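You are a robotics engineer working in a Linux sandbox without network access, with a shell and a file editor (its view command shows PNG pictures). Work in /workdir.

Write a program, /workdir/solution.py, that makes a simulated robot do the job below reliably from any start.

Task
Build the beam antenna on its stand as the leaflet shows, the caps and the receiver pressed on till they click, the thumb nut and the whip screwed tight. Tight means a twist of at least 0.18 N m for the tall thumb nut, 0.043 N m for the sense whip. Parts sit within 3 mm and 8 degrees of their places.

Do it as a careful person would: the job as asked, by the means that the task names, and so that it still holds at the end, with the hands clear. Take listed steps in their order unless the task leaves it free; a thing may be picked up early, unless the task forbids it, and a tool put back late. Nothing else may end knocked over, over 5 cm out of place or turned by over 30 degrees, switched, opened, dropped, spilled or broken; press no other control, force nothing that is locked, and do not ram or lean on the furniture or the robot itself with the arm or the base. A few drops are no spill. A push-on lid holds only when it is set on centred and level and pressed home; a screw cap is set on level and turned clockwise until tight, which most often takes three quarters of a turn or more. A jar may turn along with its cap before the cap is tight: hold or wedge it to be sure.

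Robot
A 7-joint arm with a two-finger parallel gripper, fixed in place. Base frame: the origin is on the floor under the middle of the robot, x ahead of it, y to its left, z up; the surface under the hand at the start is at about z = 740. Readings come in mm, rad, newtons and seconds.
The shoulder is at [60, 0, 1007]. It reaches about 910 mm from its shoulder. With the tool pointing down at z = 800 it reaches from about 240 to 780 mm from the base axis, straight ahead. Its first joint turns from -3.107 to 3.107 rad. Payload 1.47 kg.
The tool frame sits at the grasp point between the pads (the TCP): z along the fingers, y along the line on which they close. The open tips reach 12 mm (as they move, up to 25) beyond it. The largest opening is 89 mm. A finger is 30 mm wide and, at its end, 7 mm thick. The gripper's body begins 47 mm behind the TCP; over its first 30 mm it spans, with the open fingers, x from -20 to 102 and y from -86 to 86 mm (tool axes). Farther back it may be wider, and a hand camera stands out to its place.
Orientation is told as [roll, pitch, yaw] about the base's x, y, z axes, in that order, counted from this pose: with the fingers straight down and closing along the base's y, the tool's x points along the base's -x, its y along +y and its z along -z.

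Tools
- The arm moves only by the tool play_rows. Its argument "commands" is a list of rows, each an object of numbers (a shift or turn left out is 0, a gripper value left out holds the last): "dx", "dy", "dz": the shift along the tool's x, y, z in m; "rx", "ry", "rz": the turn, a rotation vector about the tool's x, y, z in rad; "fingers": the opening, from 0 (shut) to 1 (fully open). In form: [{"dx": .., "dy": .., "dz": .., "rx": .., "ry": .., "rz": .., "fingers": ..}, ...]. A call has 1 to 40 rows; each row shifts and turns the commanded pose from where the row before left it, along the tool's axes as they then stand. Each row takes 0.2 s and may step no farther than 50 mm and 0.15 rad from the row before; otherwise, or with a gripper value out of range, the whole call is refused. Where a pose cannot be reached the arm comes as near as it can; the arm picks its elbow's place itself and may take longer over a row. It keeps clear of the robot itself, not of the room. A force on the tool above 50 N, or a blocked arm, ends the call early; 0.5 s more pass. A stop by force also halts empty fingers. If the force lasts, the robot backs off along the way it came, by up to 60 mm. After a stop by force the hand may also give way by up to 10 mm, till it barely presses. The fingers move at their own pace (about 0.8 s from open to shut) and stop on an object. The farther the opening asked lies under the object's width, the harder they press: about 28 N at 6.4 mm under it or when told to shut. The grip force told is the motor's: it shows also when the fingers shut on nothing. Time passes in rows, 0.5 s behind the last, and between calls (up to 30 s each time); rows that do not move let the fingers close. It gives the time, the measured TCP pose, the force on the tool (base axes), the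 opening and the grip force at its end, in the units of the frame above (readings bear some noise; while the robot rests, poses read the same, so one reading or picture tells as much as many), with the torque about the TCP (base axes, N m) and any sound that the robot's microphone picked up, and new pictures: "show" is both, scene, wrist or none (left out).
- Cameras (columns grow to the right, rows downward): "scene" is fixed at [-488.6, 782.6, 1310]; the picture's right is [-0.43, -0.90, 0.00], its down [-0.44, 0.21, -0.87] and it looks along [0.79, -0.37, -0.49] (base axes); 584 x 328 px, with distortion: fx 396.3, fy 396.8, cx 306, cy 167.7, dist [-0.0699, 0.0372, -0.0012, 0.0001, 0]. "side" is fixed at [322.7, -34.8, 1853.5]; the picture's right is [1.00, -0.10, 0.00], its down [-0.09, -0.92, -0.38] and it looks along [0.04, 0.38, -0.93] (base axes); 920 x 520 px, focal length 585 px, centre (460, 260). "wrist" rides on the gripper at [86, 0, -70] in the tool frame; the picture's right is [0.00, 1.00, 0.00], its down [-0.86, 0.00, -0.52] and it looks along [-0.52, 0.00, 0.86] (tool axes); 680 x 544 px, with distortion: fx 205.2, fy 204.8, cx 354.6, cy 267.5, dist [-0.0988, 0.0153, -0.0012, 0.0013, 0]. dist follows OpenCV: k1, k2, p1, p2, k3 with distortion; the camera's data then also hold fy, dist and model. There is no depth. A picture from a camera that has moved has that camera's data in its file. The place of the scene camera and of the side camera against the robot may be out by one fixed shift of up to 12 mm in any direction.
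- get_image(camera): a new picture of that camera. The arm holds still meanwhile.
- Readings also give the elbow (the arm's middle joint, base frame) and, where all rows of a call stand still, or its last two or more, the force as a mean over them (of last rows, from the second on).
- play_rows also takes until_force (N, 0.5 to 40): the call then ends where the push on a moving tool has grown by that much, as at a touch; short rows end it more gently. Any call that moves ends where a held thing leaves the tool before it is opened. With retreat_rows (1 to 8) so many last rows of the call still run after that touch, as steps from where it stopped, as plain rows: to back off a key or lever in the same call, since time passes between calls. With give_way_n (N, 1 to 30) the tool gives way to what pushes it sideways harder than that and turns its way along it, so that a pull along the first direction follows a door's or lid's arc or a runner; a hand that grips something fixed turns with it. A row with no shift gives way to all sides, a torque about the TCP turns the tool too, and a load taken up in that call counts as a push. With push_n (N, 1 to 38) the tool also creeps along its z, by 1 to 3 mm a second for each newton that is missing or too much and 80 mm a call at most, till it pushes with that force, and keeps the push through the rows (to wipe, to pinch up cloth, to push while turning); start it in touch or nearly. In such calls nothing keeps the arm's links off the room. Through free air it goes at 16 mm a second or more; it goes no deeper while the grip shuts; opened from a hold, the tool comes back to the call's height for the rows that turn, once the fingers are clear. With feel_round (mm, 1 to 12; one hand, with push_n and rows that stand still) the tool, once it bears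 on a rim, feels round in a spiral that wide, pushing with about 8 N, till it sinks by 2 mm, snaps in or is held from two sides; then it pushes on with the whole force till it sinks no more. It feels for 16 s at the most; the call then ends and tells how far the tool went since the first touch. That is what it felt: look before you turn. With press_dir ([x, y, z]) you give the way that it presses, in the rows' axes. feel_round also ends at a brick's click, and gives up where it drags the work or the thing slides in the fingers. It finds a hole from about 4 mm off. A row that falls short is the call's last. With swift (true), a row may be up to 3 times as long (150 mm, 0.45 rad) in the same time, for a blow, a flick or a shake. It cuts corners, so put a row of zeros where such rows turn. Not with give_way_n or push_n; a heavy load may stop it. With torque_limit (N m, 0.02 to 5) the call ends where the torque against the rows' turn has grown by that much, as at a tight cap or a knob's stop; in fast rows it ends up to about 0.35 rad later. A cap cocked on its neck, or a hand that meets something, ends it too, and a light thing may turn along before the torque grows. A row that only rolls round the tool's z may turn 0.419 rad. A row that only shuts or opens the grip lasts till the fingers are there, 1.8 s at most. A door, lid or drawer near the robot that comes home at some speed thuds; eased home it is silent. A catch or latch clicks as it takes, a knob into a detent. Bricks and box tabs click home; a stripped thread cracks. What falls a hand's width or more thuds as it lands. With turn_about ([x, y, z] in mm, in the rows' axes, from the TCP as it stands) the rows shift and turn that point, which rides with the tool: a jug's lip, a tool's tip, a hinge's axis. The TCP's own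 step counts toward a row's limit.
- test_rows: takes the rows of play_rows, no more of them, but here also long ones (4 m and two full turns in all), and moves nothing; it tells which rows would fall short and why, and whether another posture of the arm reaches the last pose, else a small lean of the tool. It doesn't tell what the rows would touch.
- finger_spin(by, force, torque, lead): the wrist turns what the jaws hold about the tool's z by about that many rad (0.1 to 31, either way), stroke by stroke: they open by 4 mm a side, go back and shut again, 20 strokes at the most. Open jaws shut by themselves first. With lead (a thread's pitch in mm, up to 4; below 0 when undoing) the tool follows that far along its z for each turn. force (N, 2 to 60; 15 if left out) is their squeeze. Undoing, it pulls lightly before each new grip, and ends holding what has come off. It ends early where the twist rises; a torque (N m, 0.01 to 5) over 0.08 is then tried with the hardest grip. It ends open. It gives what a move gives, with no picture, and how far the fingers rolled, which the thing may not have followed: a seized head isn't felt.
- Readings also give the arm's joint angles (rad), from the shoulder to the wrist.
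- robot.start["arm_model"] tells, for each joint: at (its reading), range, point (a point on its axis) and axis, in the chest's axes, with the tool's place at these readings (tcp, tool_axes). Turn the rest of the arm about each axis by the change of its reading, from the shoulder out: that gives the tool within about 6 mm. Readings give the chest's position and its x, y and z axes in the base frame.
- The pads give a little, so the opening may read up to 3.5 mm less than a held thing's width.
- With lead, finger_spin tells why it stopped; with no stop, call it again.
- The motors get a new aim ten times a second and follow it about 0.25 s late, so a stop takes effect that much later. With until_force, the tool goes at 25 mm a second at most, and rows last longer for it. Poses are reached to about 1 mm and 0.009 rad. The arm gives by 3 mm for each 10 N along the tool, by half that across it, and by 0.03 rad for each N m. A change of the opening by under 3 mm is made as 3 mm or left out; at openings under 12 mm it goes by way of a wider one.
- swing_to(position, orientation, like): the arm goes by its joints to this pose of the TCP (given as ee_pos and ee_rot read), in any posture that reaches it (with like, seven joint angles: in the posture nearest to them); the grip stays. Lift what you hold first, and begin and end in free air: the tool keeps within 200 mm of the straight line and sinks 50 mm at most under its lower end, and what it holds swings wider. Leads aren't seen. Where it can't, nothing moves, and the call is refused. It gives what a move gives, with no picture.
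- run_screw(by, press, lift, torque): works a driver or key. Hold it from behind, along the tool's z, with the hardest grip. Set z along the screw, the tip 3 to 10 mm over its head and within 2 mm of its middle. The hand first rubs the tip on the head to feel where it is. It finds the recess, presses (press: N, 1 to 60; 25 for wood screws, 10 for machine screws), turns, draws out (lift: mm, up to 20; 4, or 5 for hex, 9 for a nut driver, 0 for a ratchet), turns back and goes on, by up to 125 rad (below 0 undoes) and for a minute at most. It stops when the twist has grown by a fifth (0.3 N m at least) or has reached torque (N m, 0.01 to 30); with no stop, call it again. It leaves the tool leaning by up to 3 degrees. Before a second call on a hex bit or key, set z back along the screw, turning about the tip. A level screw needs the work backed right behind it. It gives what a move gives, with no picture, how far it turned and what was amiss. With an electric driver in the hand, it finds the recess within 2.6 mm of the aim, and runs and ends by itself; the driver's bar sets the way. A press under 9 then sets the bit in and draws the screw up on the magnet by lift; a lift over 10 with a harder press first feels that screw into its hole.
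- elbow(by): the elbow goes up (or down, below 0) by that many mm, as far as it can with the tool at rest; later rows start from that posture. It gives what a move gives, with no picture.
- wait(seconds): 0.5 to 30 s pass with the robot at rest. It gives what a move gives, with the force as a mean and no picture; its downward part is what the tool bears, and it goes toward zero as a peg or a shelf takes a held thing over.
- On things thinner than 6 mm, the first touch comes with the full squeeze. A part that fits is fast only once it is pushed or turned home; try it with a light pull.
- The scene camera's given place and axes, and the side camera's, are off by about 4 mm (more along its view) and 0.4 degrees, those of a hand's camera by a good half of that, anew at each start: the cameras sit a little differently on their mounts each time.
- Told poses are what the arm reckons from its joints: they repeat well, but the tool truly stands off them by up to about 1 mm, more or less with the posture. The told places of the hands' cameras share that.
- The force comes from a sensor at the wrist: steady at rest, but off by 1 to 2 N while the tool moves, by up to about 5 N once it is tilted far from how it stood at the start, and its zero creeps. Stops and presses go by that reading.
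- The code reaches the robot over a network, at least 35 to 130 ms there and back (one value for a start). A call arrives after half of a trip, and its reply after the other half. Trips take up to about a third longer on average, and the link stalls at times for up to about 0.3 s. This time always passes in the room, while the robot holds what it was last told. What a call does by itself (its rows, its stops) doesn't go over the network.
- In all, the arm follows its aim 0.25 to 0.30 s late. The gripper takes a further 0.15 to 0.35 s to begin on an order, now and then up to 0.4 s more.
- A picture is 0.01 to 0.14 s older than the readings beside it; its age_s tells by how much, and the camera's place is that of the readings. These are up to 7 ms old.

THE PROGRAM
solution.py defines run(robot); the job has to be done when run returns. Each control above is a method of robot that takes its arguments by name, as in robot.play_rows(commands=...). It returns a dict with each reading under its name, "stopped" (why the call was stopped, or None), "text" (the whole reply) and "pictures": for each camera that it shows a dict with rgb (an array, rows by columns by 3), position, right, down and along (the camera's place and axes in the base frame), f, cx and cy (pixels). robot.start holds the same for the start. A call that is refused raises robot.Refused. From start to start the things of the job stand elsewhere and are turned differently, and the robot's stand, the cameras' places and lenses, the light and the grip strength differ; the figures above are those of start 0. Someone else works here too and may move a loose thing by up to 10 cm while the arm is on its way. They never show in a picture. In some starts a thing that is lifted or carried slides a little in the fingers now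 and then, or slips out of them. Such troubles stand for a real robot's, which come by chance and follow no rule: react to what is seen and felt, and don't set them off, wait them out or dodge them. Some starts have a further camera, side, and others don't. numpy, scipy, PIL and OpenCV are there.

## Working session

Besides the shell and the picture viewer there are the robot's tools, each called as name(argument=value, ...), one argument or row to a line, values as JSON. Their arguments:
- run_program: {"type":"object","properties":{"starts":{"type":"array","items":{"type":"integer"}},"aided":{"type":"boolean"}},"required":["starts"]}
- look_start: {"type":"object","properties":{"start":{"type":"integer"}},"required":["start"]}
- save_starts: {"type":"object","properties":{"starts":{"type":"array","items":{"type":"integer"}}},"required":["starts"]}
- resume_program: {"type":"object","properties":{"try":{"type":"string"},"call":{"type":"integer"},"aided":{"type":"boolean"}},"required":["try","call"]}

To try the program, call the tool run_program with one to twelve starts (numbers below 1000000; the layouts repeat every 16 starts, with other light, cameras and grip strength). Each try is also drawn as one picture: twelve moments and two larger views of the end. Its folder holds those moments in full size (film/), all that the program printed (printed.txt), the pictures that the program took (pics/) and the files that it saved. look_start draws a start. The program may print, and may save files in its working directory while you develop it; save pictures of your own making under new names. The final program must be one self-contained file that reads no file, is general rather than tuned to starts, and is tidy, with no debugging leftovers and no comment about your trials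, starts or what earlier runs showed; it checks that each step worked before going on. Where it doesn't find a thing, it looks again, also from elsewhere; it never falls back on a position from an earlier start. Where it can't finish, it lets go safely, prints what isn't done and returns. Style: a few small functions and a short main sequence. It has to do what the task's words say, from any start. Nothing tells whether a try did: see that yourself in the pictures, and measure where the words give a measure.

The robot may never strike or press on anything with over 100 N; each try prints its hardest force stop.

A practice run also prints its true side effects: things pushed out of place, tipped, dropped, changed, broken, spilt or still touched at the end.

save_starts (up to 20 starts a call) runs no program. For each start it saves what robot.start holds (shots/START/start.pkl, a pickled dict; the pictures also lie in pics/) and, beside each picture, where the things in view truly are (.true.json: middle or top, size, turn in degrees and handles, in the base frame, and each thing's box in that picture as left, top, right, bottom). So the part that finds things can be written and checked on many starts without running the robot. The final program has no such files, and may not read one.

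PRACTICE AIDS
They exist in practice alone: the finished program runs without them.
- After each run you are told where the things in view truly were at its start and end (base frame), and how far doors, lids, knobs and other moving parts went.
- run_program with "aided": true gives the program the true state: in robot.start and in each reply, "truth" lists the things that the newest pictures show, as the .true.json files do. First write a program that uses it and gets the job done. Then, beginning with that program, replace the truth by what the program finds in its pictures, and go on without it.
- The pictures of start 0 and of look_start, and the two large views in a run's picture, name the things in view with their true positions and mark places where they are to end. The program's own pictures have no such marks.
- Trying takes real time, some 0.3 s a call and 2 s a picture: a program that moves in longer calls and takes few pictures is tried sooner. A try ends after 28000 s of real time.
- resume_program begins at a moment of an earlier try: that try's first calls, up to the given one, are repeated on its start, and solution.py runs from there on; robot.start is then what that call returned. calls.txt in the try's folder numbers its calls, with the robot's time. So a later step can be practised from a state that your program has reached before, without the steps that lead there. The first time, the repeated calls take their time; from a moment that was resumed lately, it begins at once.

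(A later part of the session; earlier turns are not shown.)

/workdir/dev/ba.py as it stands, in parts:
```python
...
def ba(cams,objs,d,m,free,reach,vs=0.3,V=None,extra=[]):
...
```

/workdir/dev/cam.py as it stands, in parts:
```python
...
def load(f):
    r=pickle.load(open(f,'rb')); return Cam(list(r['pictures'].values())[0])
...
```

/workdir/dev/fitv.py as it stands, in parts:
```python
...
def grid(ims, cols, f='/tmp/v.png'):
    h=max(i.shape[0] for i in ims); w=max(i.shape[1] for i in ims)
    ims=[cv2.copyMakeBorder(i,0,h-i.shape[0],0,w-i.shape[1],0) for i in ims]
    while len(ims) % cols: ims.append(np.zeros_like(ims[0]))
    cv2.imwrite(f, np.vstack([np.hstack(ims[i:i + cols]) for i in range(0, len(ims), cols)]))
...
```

```bash
cd /workdir && ls && wc -l dev/*.py && cat dev/base.py dev/kin.py
```

```text
dev
pics
runs
shots
solution.py
start0
    2 dev/all.py
   84 dev/ba.py
   54 dev/base.py
   26 dev/cam.py
   28 dev/e1.py
   29 dev/e2.py
   11 dev/e3.py
    7 dev/e4.py
   10 dev/e5.py
   88 dev/fitv.py
   30 dev/kin.py
   13 dev/mont.py
  382 total
import numpy as np, cv2, pickle
from scipy.spatial.transform import Rotation as Rot
R0 = np.diag([-1.0, 1.0, -1.0])
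def rot(v): return Rot.from_rotvec(np.asarray(v,float)).as_matrix()
def R_of(rpy): return Rot.from_euler('xyz', rpy).as_matrix() @ R0
def rpy_of(R): return Rot.from_matrix(R @ R0).as_euler('xyz')
def down(yaw, pitch=0.0, roll=0.0): return R_of([roll, pitch, yaw])
class Arm:
    def __init__(s, robot):
        s.r = robot; s.take(robot.start); s.p, s.R = s.mp.copy(), s.mR.copy(); s.n=0; s.log=[]
    def take(s, rep):
        s.rep = rep; s.mp = np.array(rep['ee_pos'], float); s.mR = R_of(rep['ee_rot']); return rep
    def rows(s, p, R, step=45, ang=0.14, fingers=None):
        p=np.asarray(p,float)
        rv = Rot.from_matrix(s.R.T @ R).as_rotvec()
        n = int(max(1, np.ceil(np.linalg.norm(p - s.p) / step), np.ceil(np.linalg.norm(rv) / ang)))
        out = []
        for i in range(n):
            d = (s.R @ rot(rv * i / n)).T @ (p - s.p) / n / 1000
            row = dict(zip(('dx', 'dy', 'dz', 'rx', 'ry', 'rz'), map(float, (*d, *(rv / n)))))
            if fingers is not None: row['fingers'] = fingers
            out.append(row)
        return out
    def move(s, p, R=None, step=45, ang=0.14, fingers=None, **kw):
        R = s.R if R is None else R
        rows = s.rows(p, R, step, ang, fingers)
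        for i in range(0, len(rows), 40):
            rep = s.take(s.r.play_rows(commands=rows[i:i + 40], **kw))
        s.p, s.R = np.asarray(p, float), R
        if getattr(s,'verbose',0): print('move', np.round(p,1), np.round(s.mp-p,1), np.round(Rot.from_matrix(s.mR@R.T).as_rotvec(),4), rep['stopped'], rep['force'], rep['joint angles'], rep['time_s'])
        return rep
    def swing(s,p,R,like=None):
        kw={} if like is None else dict(like=list(map(float,like)))
        rep=s.take(s.r.swing_to(position=list(map(float,p)),orientation=list(map(float,rpy_of(R))),**kw))
        s.p, s.R = np.asarray(p, float), R
        print('swing', np.round(p,1), np.round(s.mp-p,1), np.round(Rot.from_matrix(s.mR@R.T).as_rotvec(),4), rep['stopped'], rep['force'], rep['joint angles'], rep['time_s'])
        return rep
    def shot(s, name, cam='wrist'):
        rep = s.r.get_image(camera=cam)
        pickle.dump(rep, open(name + '.pkl', 'wb'))
        return rep
def u(a): return np.array([np.cos(np.radians(a)),np.sin(np.radians(a)),0])
def tool(z,x):
    z=np.array(z,float); z/=np.linalg.norm(z); y=np.cross(z,x); y/=np.linalg.norm(y); return np.c_[np.cross(y,z),y,z]
EZ=np.array([0,0,1.])
def tipz(o): return 12+np.sqrt(55**2-(35.465-(89-o)/2)**2)-42.04
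def say(tag,rep): print(tag,'|',' | '.join(l for l in rep['text'].split('\n') if not l.startswith(('chest','elbow','joint','truth'))))
def grip(a,mm): return a.take(a.r.play_rows(commands=[{'fingers':float(mm/89)}]))
def goto(a,k,p,R):
    q=k.ik(np.array(p,float),R,0.06); rep=a.swing(p,R,q); return rep
def settle(a,p,R,n=2):
    for i in range(n):
        a.p,a.R=a.mp.copy(),a.mR.copy(); a.move(p,R)
def brief(tag,rep): print(tag,rep['time_s'],rep['ee_pos'],rep['ee_rot'],'F',rep.get('mean force',rep['force']),'T',rep['torque'],'o',rep['opening'],rep['finger_force'],rep['stopped'],[l for l in rep['text'].split('\n') if ':' not in l or l.split(':')[0] not in ('time_s','ee_pos','ee_rot','force','mean force','torque','opening','finger_force','joint angles','elbow','chest position','chest axes','stopped')and not l.startswith('joints allow')])
class Kin:
    def __init__(s, start):
        m = start['arm_model']
        C = np.array(start['chest axes'], float).T; c = np.array(start['chest position'], float)
        s.at = np.array(m['at']); s.lo, s.hi = np.array(m['range']).T
        s.pt = np.array(m['point']) @ C.T + c
        s.ax = np.array(m['axis']) @ C.T; s.ax /= np.linalg.norm(s.ax, axis=1)[:, None]
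        s.tcp = C @ m['tcp'] + c; s.Rt = C @ np.array(m['tool_axes']).T
    def fk(s, q):
        R, t, pts, axs = np.eye(3), np.zeros(3), [], []
        for a, p, Rj in zip(s.ax, s.pt, Rot.from_rotvec(s.ax * (q - s.at)[:, None]).as_matrix()):
            pts.append(R @ p + t); axs.append(R @ a)
            t = t + R @ (p - Rj @ p); R = R @ Rj
        return R @ s.tcp + t, R @ s.Rt, np.array(pts), np.array(axs)
    def ik(s, p, R, margin=0.12):
        best = None
        b = np.arctan2(p[1]-s.pt[0][1], p[0]-s.pt[0][0])
        for q7 in (-2.1, 0, 2.1):
            q = np.array([b, 0.2, 0, 1.6, 0, 1.2, q7])
            for it in range(60):
                fp, fR, pts, axs = s.fk(q)
                e = np.r_[(p - fp) / 300, Rot.from_matrix(R @ fR.T).as_rotvec()]
                J = np.vstack([np.cross(axs, fp - pts).T / 300, axs.T])
                Ji = J.T @ np.linalg.inv(J @ J.T + 1e-3 * np.eye(6))
                dq = Ji @ e + (it < 45) * (np.eye(7) - Ji @ J) @ (-0.5 * q * [0, 0, 1, 0, 0.1, 0, 0])
                q = np.clip(q + dq * min(1, 0.4 / np.abs(dq).max()), s.lo + margin, s.hi - margin)
            if np.linalg.norm(e) < 2e-3:
                cost = q[2] ** 2 + 0.1 * q[4] ** 2 + 0.02 * q[6] ** 2
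                if best is None or cost < best[0]: best = cost, q
        return None if best is None else best[1]
```

```bash
cd /workdir && cat dev/cam.py dev/fitv.py dev/ba.py dev/all.py dev/mont.py dev/e5.py
```

```text
class Cam:
    def __init__(s, pic):
        s.rgb = pic['rgb']; s.p = np.array(pic['position'], float)
        U,_,Vt = np.linalg.svd(np.array([pic['right'], pic['down'], pic['along']], float)); s.R=U@Vt
        s.K = np.array([[pic['f'], 0, pic['cx']], [0, pic.get('fy', pic['f']), pic['cy']], [0, 0, 1]])
        s.d = np.array(pic.get('dist', np.zeros(5)), float)
    def px(s, P):
        P=np.asarray(P,float); c = (P - s.p) @ s.R.T
        x, y = c[..., 0] / c[..., 2], c[..., 1] / c[..., 2]; r2 = x * x + y * y
        k1, k2, p1, p2, k3 = s.d; g = 1 + r2 * (k1 + r2 * (k2 + r2 * k3))
        return np.stack([s.K[0, 0] * (x * g + 2 * p1 * x * y + p2 * (r2 + 2 * x * x)) + s.K[0, 2],
                         s.K[1, 1] * (y * g + p1 * (r2 + 2 * y * y) + 2 * p2 * x * y) + s.K[1, 2]], -1)
    def ray(s, uv):
        uv = np.asarray(uv, float)
        n = cv2.undistortPointsIter(uv.reshape(-1, 1, 2), s.K, s.d, None, None, (3, 50, 1e-8)).reshape(-1, 2)
        d = np.c_[n, np.ones(len(n))] @ s.R
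        return (d / np.linalg.norm(d, axis=1)[:, None]).reshape(uv.shape[:-1] + (3,))
    def at(s, uv, z):
        d = s.ray(uv); return s.p + d * ((z - s.p[2]) / d[..., 2])[..., None]
def load(f):
    r=pickle.load(open(f,'rb')); return Cam(list(r['pictures'].values())[0])
def tri(obs):
    A=np.zeros((3,3)); b=np.zeros(3)
    for c,uv in obs:
        d=c.ray(uv); M=np.eye(3)-np.outer(d,d); A+=M; b+=M@c.p
    return np.linalg.solve(A,b)
from scipy.spatial import ConvexHull
class Solid:
    def __init__(s, V, colour):
        s.V = np.asarray(V, float); s.colour = np.ones(3) * colour
        h = ConvexHull(s.V); eq = h.equations
        s.planes = np.unique(eq.round(5), axis=0)
        E = [(*np.delete(h.simplices[f], k), f, g) for f in range(len(eq)) for k, g in enumerate(h.neighbors[f])
             if f < g and eq[f, :3] @ eq[g, :3] < 0.9999]
        s.E = np.array(E); s.a, s.b = s.V[s.E[:, 0]], s.V[s.E[:, 1]]
        s.n1, s.n2 = eq[s.E[:, 2], :3], eq[s.E[:, 3], :3]
        s.sharp = (s.n1 * s.n2).sum(1) < 0.85
def boxV(x0, x1, y0, y1, z0, z1): return np.array([(x, y, z) for x in (x0, x1) for y in (y0, y1) for z in (z0, z1)],float)
def latheV(prof, x=0, y=0, n=20):
    t = np.arange(n) * 2 * np.pi / n
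    return np.vstack([np.c_[x + r * np.cos(t), y + r * np.sin(t), np.full(n, z)] for r, z in prof])
def pose(p, R=np.eye(3)):
    T = np.eye(4); T[:3, :3] = R; T[:3, 3] = p; return T
def app(T, P): return np.asarray(P,float) @ T[:3, :3].T + T[:3, 3]
def cast(scene, o, D):
    """depth and expected colour along rays"""
    depth = np.where(D[:, 2] < -1e-3, (740 - o[2]) / np.minimum(D[:, 2], -1e-3), 1e4) + 3; col = np.ones((len(D), 3))
    for solids, T in scene:
        lo = T[:3, :3].T @ (o - T[:3, 3]); lD = D @ T[:3, :3]
        for s in solids:
            den = lD @ s.planes[:, :3].T; t = -(s.planes[:, :3] @ lo + s.planes[:, 3]) / np.where(den == 0, 1e-9, den)
            tin = np.where(den < 0, t, -1e9); k = tin.argmax(1); tin = tin.max(1)
            hit = (tin < np.where(den >= 0, t, 1e9).min(1)) & (tin > 0) & (tin < depth)
            depth[hit] = tin[hit]
            col[hit] = s.colour * (0.5 + 0.5 * np.clip(s.planes[k[hit], :3] @ T[2, :3], -0.3, 1))[:, None]
    return depth, col
def edge_samples(solids, T, cam, scene, gap=2.5):
    lo = T[:3, :3].T @ (cam.p - T[:3, 3]); ids = []; P = []; D = []
    for i, s in enumerate(solids):
        f1, f2 = ((lo - s.a) * s.n1).sum(1) > 0, ((lo - s.a) * s.n2).sum(1) > 0
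        for e in np.nonzero((f1 != f2) | (f1 & f2 & s.sharp))[0]:
            d = s.b[e] - s.a[e]; L = np.linalg.norm(d)
            n = int(np.clip(L * 205 / np.linalg.norm(lo - (s.a[e] + s.b[e]) / 2) / gap + 0.5, 1, 40))
            for t in (np.arange(n) + 0.5) / n: ids.append((i, s.E[e, 0], s.E[e, 1], t)); P.append(s.a[e] + t * d); D.append(d / L)
    ids, P, D = np.array(ids), np.array(P), np.array(D)
    W = app(T, P); c=(W - cam.p) @ cam.R.T
    ok = (c[:,2] > 10) & (np.hypot(c[:,0],c[:,1])<1.9*c[:,2])
    uv = cam.px(W); ok &= (uv[:, 0] > 8) & (uv[:, 0] < 672) & (uv[:, 1] > 8) & (uv[:, 1] < 410)
    ids, P, D, W, uv = ids[ok], P[ok], D[ok], W[ok], uv[ok]
    if not len(P): return ids,P,uv,uv,W
    tg = cam.px(W + 0.1 * D @ T[:3, :3].T) - uv; nrm = tg[:, ::-1] * [1, -1] / (np.linalg.norm(tg, axis=1)[:, None] + 1e-9)
    dist = np.linalg.norm(W - cam.p, axis=1)
    dep, _ = cast(scene, cam.p, (W - cam.p) / dist[:, None])
    step = cast(scene, cam.p, cam.ray(uv + 1.0 * nrm))[1] - cast(scene, cam.p, cam.ray(uv - 1.0 * nrm))[1]
    ok = (dep > dist - 0.5) & (np.linalg.norm(step, axis=1) > 0.15)
    return ids[ok], P[ok], uv[ok], nrm[ok], step[ok]
def measure(cam, uv, nrm, step, reach):
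    if not hasattr(cam, 'im'):
        im = cam.rgb.astype(np.float32); cam.im = im / 125
    s = np.arange(-reach - 1.5, reach + 1.6, 0.5)
    prof = 0
    for w in (-0.8, 0, 0.8):
        q = (uv[:, None] + s[:, None] * nrm[:, None] + w * nrm[:, None, ::-1] * [1, -1]).astype(np.float32)
        prof = prof + cv2.remap(cam.im, q[..., 0], q[..., 1], cv2.INTER_CUBIC) / 3
    size = np.linalg.norm(step, axis=1)
    prof = (prof * (step / size[:, None])[:, None]).sum(2)
    g = prof[:, 4:] - prof[:, :-4]; s = s[2:-2]
    k = (g * (1 - 0.4 * (s / (reach + 0.5)) ** 2))[:, 1:-1].argmax(1) + 1; i = np.arange(len(k))
    a, b, c = g[i, k - 1], g[i, k], g[i, k + 1]
    off = s[k] + 0.25 * np.clip((a - c) / np.minimum(a - 2 * b + c, -1e-6), -2, 2)
    return off, np.clip(b / 0.3, 0, 1) * (b > 0.12 * size)
def overlay(cam, items, scene, sc=3, box=None, reach=2):
    im = cv2.resize(cam.rgb[:, :, ::-1].copy(), None, fx=sc, fy=sc, interpolation=cv2.INTER_CUBIC); U=[]
    for solids, T in items:
        ids, P, uv, nrm, step = edge_samples(solids, T, cam, scene); U.append(uv)
        for u in uv: cv2.circle(im, tuple(((u + 0.5) * sc - 0.5).round().astype(int)), 1, (0, 255, 255), -1)
    if box is None:
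        c=np.vstack(U); c=np.clip((c.min(0)+c.max(0))/2,[70,70],[610,470]).astype(int); box=(c[0]-70,c[1]-70,c[0]+70,c[1]+70)
    return im[box[1] * sc:box[3] * sc, box[0] * sc:box[2] * sc]
def grid(ims, cols, f='/tmp/v.png'):
    h=max(i.shape[0] for i in ims); w=max(i.shape[1] for i in ims)
    ims=[cv2.copyMakeBorder(i,0,h-i.shape[0],0,w-i.shape[1],0) for i in ims]
    while len(ims) % cols: ims.append(np.zeros_like(ims[0]))
    cv2.imwrite(f, np.vstack([np.hstack(ims[i:i + cols]) for i in range(0, len(ims), cols)]))
def ortho(cam, o, ex, ey, xr, yr, sc=6, tick=10):
    X,Y=np.meshgrid(np.arange(xr[0],xr[1],1/sc),np.arange(yr[1],yr[0],-1/sc))
    uv=cam.px(np.array(o)+X[...,None]*np.array(ex)+Y[...,None]*np.array(ey)).astype(np.float32)
    im=cv2.remap(cam.rgb[:,:,::-1].copy(),uv[...,0],uv[...,1],cv2.INTER_CUBIC)
    im=(255*(im/255.)**0.6).astype(np.uint8)
    for x in range(int(np.ceil(xr[0]/tick))*tick,int(xr[1]),tick):
        im[::4,int((x-xr[0])*sc)]=(0,255,255); cv2.putText(im,str(x),(int((x-xr[0])*sc)+2,10),0,0.35,(0,0,255),1)
    for y in range(int(np.ceil((yr[0]+.5)/tick))*tick,int(yr[1]),tick):
        im[int((yr[1]-y)*sc),::4]=(0,255,255); cv2.putText(im,str(y),(0,int((yr[1]-y)*sc)-2),0,0.35,(0,0,255),1)
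    return im
exec(open('/workdir/dev/all.py').read())
import copy, json, scipy.sparse as sp
DK=0.33
def m_boom(d):
    w,h=d['bw'],d['bh']
    S=[(boxV(d['x0']+d['ce'],d['x1']-d['ce'],-w,w,0,h),1.5),(boxV(d['x0'],d['x0']+d['ce'],-w,w,0,h),DK),(boxV(d['x1']-d['ce'],d['x1'],-w,w,0,h),DK),
       (latheV([(d['hr'],h-1),(d['hr'],h+.02)]),DK),(boxV(d['sx']-d['sl'],d['sx']+d['sl'],-d['sw'],d['sw'],h,d['sh']),0.45),
       (boxV(d['sx2']-d['ol'],d['sx2']+d['ol'],-d['ow'],d['ow'],h,d['sh']+.02),0.05)]
    for i in range(6):
        x=d[f'p{i}']
        S+=[(boxV(x-d['pl'],x+d['pl'],-d['pw'],d['pw'],h,d['ph']),DK),(latheV([(d['nr'],d['ph']),(d['nr'],d['nh']-1.2),(d['nr']-1,d['nh'])],x),DK)]
    return S
def m_el(d,L,col):
    a,b,h=d['ea'],d['eb'],d['eh']; P=np.array([[1,0,0],[0,0,-1],[0,1,0.]])
    rod=lambda y0,y1,r: latheV([(r,y0),(r,y1)])@P+[0,0,d['ez']]
    return [(boxV(-a,a,-b,b,0,h),col),(boxV(-d['esl'],d['esl'],-d['esw'],d['esw'],1,h+.02),np.array(col)*0.2),(rod(-L/2+5,L/2-5,d['er']),col)]
def m_cap(d): return [(latheV([(d['cr'],0),(d['cr'],d['ch']-d['cc']),(d['ct'],d['ch'])]),1.6)]
def m_stand(d):
    L,wo,wi=d['tl'],d['two'],d['twi']
    S=[(latheV([(d['br'],0),(d['br'],d['bz']-2),(d['br']-2,d['bz'])],n=48),0.55),(boxV(-L,L,-wo,wo,d['z0'],d['z1']),DK),
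       (latheV([(d['sr'],d['z1']),(d['sr'],d['z3'])]),DK),(latheV([(d['sr'],d['z3']),(d['sr'],d['z4']-1.5),(d['sr']-1,d['z4'])]),2.0),
       (latheV([(d['kr'],d['bz']),(d['mr'],d['kz'])]),1.4),(latheV([(d['mr'],d['bz']),(d['mr'],d['z0'])]),0.7)]
    for s in (1,-1): S.append((np.array([(x,s*y,z) for x in (-L,L) for y,z in ((wi,d['z1']),(wo,d['z1']),(wo,d['z2']),(wi+2.5,d['z2']),(wi,d['z2']-2.5))]),DK))
    return S
def m_nut(d): return [(latheV([(d['ur'],0),(d['ur'],d['uz'])]),DK),(latheV([(d['uR'],d['uz']),(d['uR'],d['uh'])]),DK)]
def m_whip(d): return [(latheV([(d['w0'],0),(d['w1'],d['wz']),(d['w2'],d['wz2'])]),DK),(latheV([(d['w2'],d['wz2']),(d['w3'],d['wh']-3),(d['w4'],d['wh'])]),DK)]
def m_rec(d):
    a,b,h,c=d['ra'],d['rb'],d['rh'],d['rc']
    V=np.array([(sx*x,sy*y,z) for sx in (1,-1) for sy in (1,-1) for x,y in ((a,b-c),(a-c,b)) for z in (0,h)])
    return [(V,(0.4,1.05,1.02)),(boxV(d['b0'],d['b1'],-d['bt'],d['bt'],-d['bd'],0),DK),(boxV(d['b2'],d['b3'],-d['bt'],d['bt'],-d['bd'],0),DK),
            (latheV([(d['qr'],h),(d['qr'],d['qh']-1.3),(d['qr']-1,d['qh'])],d['qx'],d['qy']),1.8),(latheV([(d['xr'],h),(d['xr'],d['xh'])],d['qx'],d['qy']),(1.3,1.1,0.5))]
def m_jig(d):
    return [(boxV(-d['ja'],d['ja'],-d['jb'],d['jb'],0,d['jh']),0.6)]
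D0=dict(bw=8,bh=16,x0=-234,x1=198,ce=3,hr=3.4,sx=-204,sx2=-204,sl=20,sw=8,sh=25,ol=14,ow=2.2,p0=-146,p1=-96,p2=-46,p3=44,p4=106,p5=176,pl=5,pw=3,ph=29,nr=2.5,nh=38,
 ea=11,eb=11,eh=14,ez=7,esl=5.4,esw=3.4,er=3.5,cr=8,ch=15,cc=1.5,ct=6.5,
 tl=30,two=13,twi=8.3,br=66,bz=11,z0=42,z1=48,z2=59,z3=63,z4=78,sr=3,kr=14,mr=10,kz=18,
 ur=7.5,uz=24,uR=12.5,uh=35,w0=7.5,w1=6.8,wz=23,wz2=26,w2=5.5,w3=4.8,w4=3,wh=58,
 ra=22,rb=16,rh=27,rc=1.2,b0=-14,b1=-7,b2=-4,b3=14,bt=2,bd=7,qr=3,qh=35,qx=-10,qy=0,xr=5,xh=29,ja=60,jb=30,jh=4)
COL=dict(blue=(176,(0.45,0.72,1.4)),red=(164,(1.5,0.45,0.42)),orange=(154,(1.7,0.9,0.45)),yellow=(148,(1.65,1.4,0.4)),green=(142,(0.42,0.98,0.45)),purple=(136,(0.88,0.48,1.2)))
Rz=lambda deg: rot([0,0,np.radians(deg)]); Ry=lambda deg: rot([0,np.radians(deg),0]); Rx=lambda deg: rot([np.radians(deg),0,0])
def remount(c,m):
    c2=copy.copy(c); c2.p=c.p+c.R.T@m[:3]; c2.R=rot(m[3:]/100)@c.R; return c2
def nudge(T,v): return pose(T[:3,3]+v[:3],rot(v[3:]/100)@T[:3,:3])
def ba(cams,objs,d,m,free,reach,vs=0.3,V=None,extra=[]):
    # objs: name-> [builder, T, sigma(6)]
    V=np.zeros((len(cams),6)) if V is None else V
    names=list(objs); built={n:[Solid(*s) for s in objs[n][0](d)] for n in names}
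    scene=[(built[n],objs[n][1]) for n in names]
    no=6+6*len(names); N=no+len(free)+6*len(cams)
    base={n:objs[n][0](d) for n in names}
    dV={}
    for n in names:
        for k in free:
            b=objs[n][0]({**d,k:d[k]+0.01}); dd=[(x[0]-y[0])/0.01 for x,y in zip(b,base[n])]
            if any(np.abs(x).max()>0 for x in dd): dV[n,k]=dd
    H=np.zeros((N,N)); g=np.zeros(N); res={n:[] for n in names}
    for ci,c0 in enumerate(cams):
        c=remount(c0,m+V[ci])
        for oi,n in enumerate(names):
            T=objs[n][1]
            if np.linalg.norm(T[:3,3]-c.p)>(500 if n=='boom' else 330): continue
            ids,P,uv,nrm,step=edge_samples(built[n],T,c,scene+extra)
            if len(P):
                ok=(uv[:,1]<300)&(np.linalg.norm(app(T,P)-c.p,axis=1)<330); ids,P,uv,nrm,step=ids[ok],P[ok],uv[ok],nrm[ok],step[ok]
            if len(P)<5: continue
            off,w=measure(c,uv,nrm,step,reach); c0.im=c.im
            w=w/(1+(off/(0.25*reach))**2); res[n]+=list(off[w>0.05])
            J=np.zeros((len(P),N)); W=app(T,P); f=lambda uv2:((uv2-uv)*nrm).sum(1)/0.01
            for k in range(6):
                e=np.eye(6)[k]*0.01
                J[:,k]=J[:,no+len(free)+6*ci+k]=f(remount(c0,m+V[ci]+e).px(W)); J[:,6+6*oi+k]=f(c.px(app(nudge(T,e),P)))
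            for ki,k in enumerate(free):
                if (n,k) in dV:
                    dP=np.array([dV[n,k][int(i)][int(a)]*(1-t)+dV[n,k][int(i)][int(b)]*t for i,a,b,t in ids])
                    J[:,no+ki]=f(c.px(app(T,P+0.01*dP)))
            w=w/0.6**2; H+=J.T@(J*w[:,None]); g+=J.T@(w*off)
    pr=np.r_[np.ones(6)/3**2,np.concatenate([1/np.array(objs[n][2],float)**2 for n in names]),np.ones(len(free))/0.7**2,np.tile(1/np.array([vs,vs,vs,vs/3,vs/3,vs/3])**2,len(cams))]
    g[no+len(free):]-=pr[no+len(free):]*V.ravel()
    x=np.linalg.solve(H+np.diag(pr),g)
    m+=x[:6]; V+=x[no+len(free):].reshape(-1,6)
    for oi,n in enumerate(names): objs[n][1]=nudge(objs[n][1],x[6+6*oi:12+6*oi])
    for ki,k in enumerate(free): d[k]+=x[no+ki]
    print('m',m,'V',V.std(0),'res',np.median(np.abs(np.concatenate(list(res.values())))).round(2))
    return V
for f in ('base','kin','cam','fitv'): exec(open(f'/workdir/dev/{f}.py').read())
np.set_printoptions(precision=2,suppress=True,linewidth=150)
import sys,pickle,cv2,numpy as np
# usage: mont.py out dir cols scale x0,y0,x1,y1 names...
out,d,cols,sc,box=sys.argv[1:6]; cols=int(cols); sc=float(sc); x0,y0,x1,y1=map(int,box.split(','))
ims=[]
for n in sys.argv[6:]:
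    if n.endswith('.png'): im=cv2.imread(f'{d}/{n}')
    else:
        r=pickle.load(open(f'{d}/{n}.pkl','rb')); p=list(r['pictures'].values())[0] if 'pictures' in r else r
        im=p['rgb'][:,:,::-1].copy()
    im=cv2.resize(im[y0:y1,x0:x1],None,fx=sc,fy=sc,interpolation=cv2.INTER_CUBIC)
    cv2.putText(im,n,(4,14),0,0.5,(0,255,255),1); ims.append(im)
while len(ims)%cols: ims.append(np.zeros_like(ims[0]))
cv2.imwrite(out,np.vstack([np.hstack(ims[i:i+cols]) for i in range(0,len(ims),cols)]))
def run(robot):
    a = Arm(robot); k = Kin(robot.start); log=[robot.start]
    azs=[-60,-25,10,45,80]
    if robot.start['ee_pos'][1]>100: azs=azs[::-1]
    for az in azs:
        R=down(np.radians(az)+np.pi,0.2); p=np.array([60,0,1010.])+490*u(az)
        rep=a.take(robot.swing_to(position=list(map(float,p)),orientation=list(map(float,rpy_of(R))),like=list(map(float,k.ik(p,R)))))
        rep['pictures']=robot.get_image(camera='wrist')['pictures']; log.append(rep)
    pickle.dump(log,open('survey.pkl','wb'))
    print(rep['time_s'])
```

```bash
cd /workdir && cat > /tmp/sv.py <<'E'
exec(open('/workdir/dev/ba.py').read())
import sys
S=int(sys.argv[1]); d=sys.argv[2] if len(sys.argv)>2 else '008'
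log=pickle.load(open(f'runs/{d}_start{S}/survey.pkl','rb'))
grid([r['pictures']['wrist']['rgb'][:,:,::-1].copy() for r in log],3)
E
python3 /tmp/sv.py 1; python3 -c "
import pickle
b=pickle.load(open('/workdir/dev/ba2.pkl','rb'))
print(type(b)); 
d=b[0] if not isinstance(b,dict) else b['d']
print({k:round(float(v),2) for k,v in d.items()})"
```

```text
<class 'tuple'>
{'bw': 8.08, 'bh': 16.42, 'x0': -231.53, 'x1': 199.39, 'ce': 3.37, 'hr': 3.28, 'sx': -204.09, 'sx2': -203.0, 'sl': 17.96, 'sw': 7.97, 'sh': 25.9, 'ol': 13.55, 'ow': 2.02, 'p0': -149.99, 'p1': -97.01, 'p2': -43.97, 'p3': 43.9, 'p4': 109.98, 'p5': 175.99, 'pl': 4.89, 'pw': 3.38, 'ph': 29.61, 'nr': 2.34, 'nh': 38.24, 'ea': 11.05, 'eb': 13.08, 'eh': 14.22, 'ez': 4.29, 'esl': 5.22, 'esw': 3.68, 'er': 5.16, 'cr': 7.75, 'ch': 14.49, 'cc': 1.5, 'ct': 8.06, 'tl': 27.98, 'two': 13.51, 'twi': 8.42, 'br': 69.98, 'bz': 15.22, 'z0': 44.25, 'z1': 50.14, 'z2': 61.13, 'z3': 61.12, 'z4': 74.87, 'sr': 3.08, 'kr': 15.78, 'mr': 10.94, 'kz': 22.26, 'ur': 7.1, 'uz': 24.19, 'uR': 12.77, 'uh': 35.0, 'w0': 7.34, 'w1': 7.14, 'wz': 23.58, 'wz2': 30.51, 'w2': 5.16, 'w3': 4.89, 'w4': 2.87, 'wh': 57.95, 'ra': 20.93, 'rb': 14.6, 'rh': 27.83, 'rc': 0.11, 'b0': -12.96, 'b1': -6.64, 'b2': -3.11, 'b3': 12.73, 'bt': 1.71, 'bd': 5.96, 'qr': 2.43, 'qh': 36.5, 'qx': -8.9, 'qy': 0.13, 'xr': 4.93, 'xh': 32.32, 'ja': 60.0, 'jb': 30.0, 'jh': 4.0}
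```

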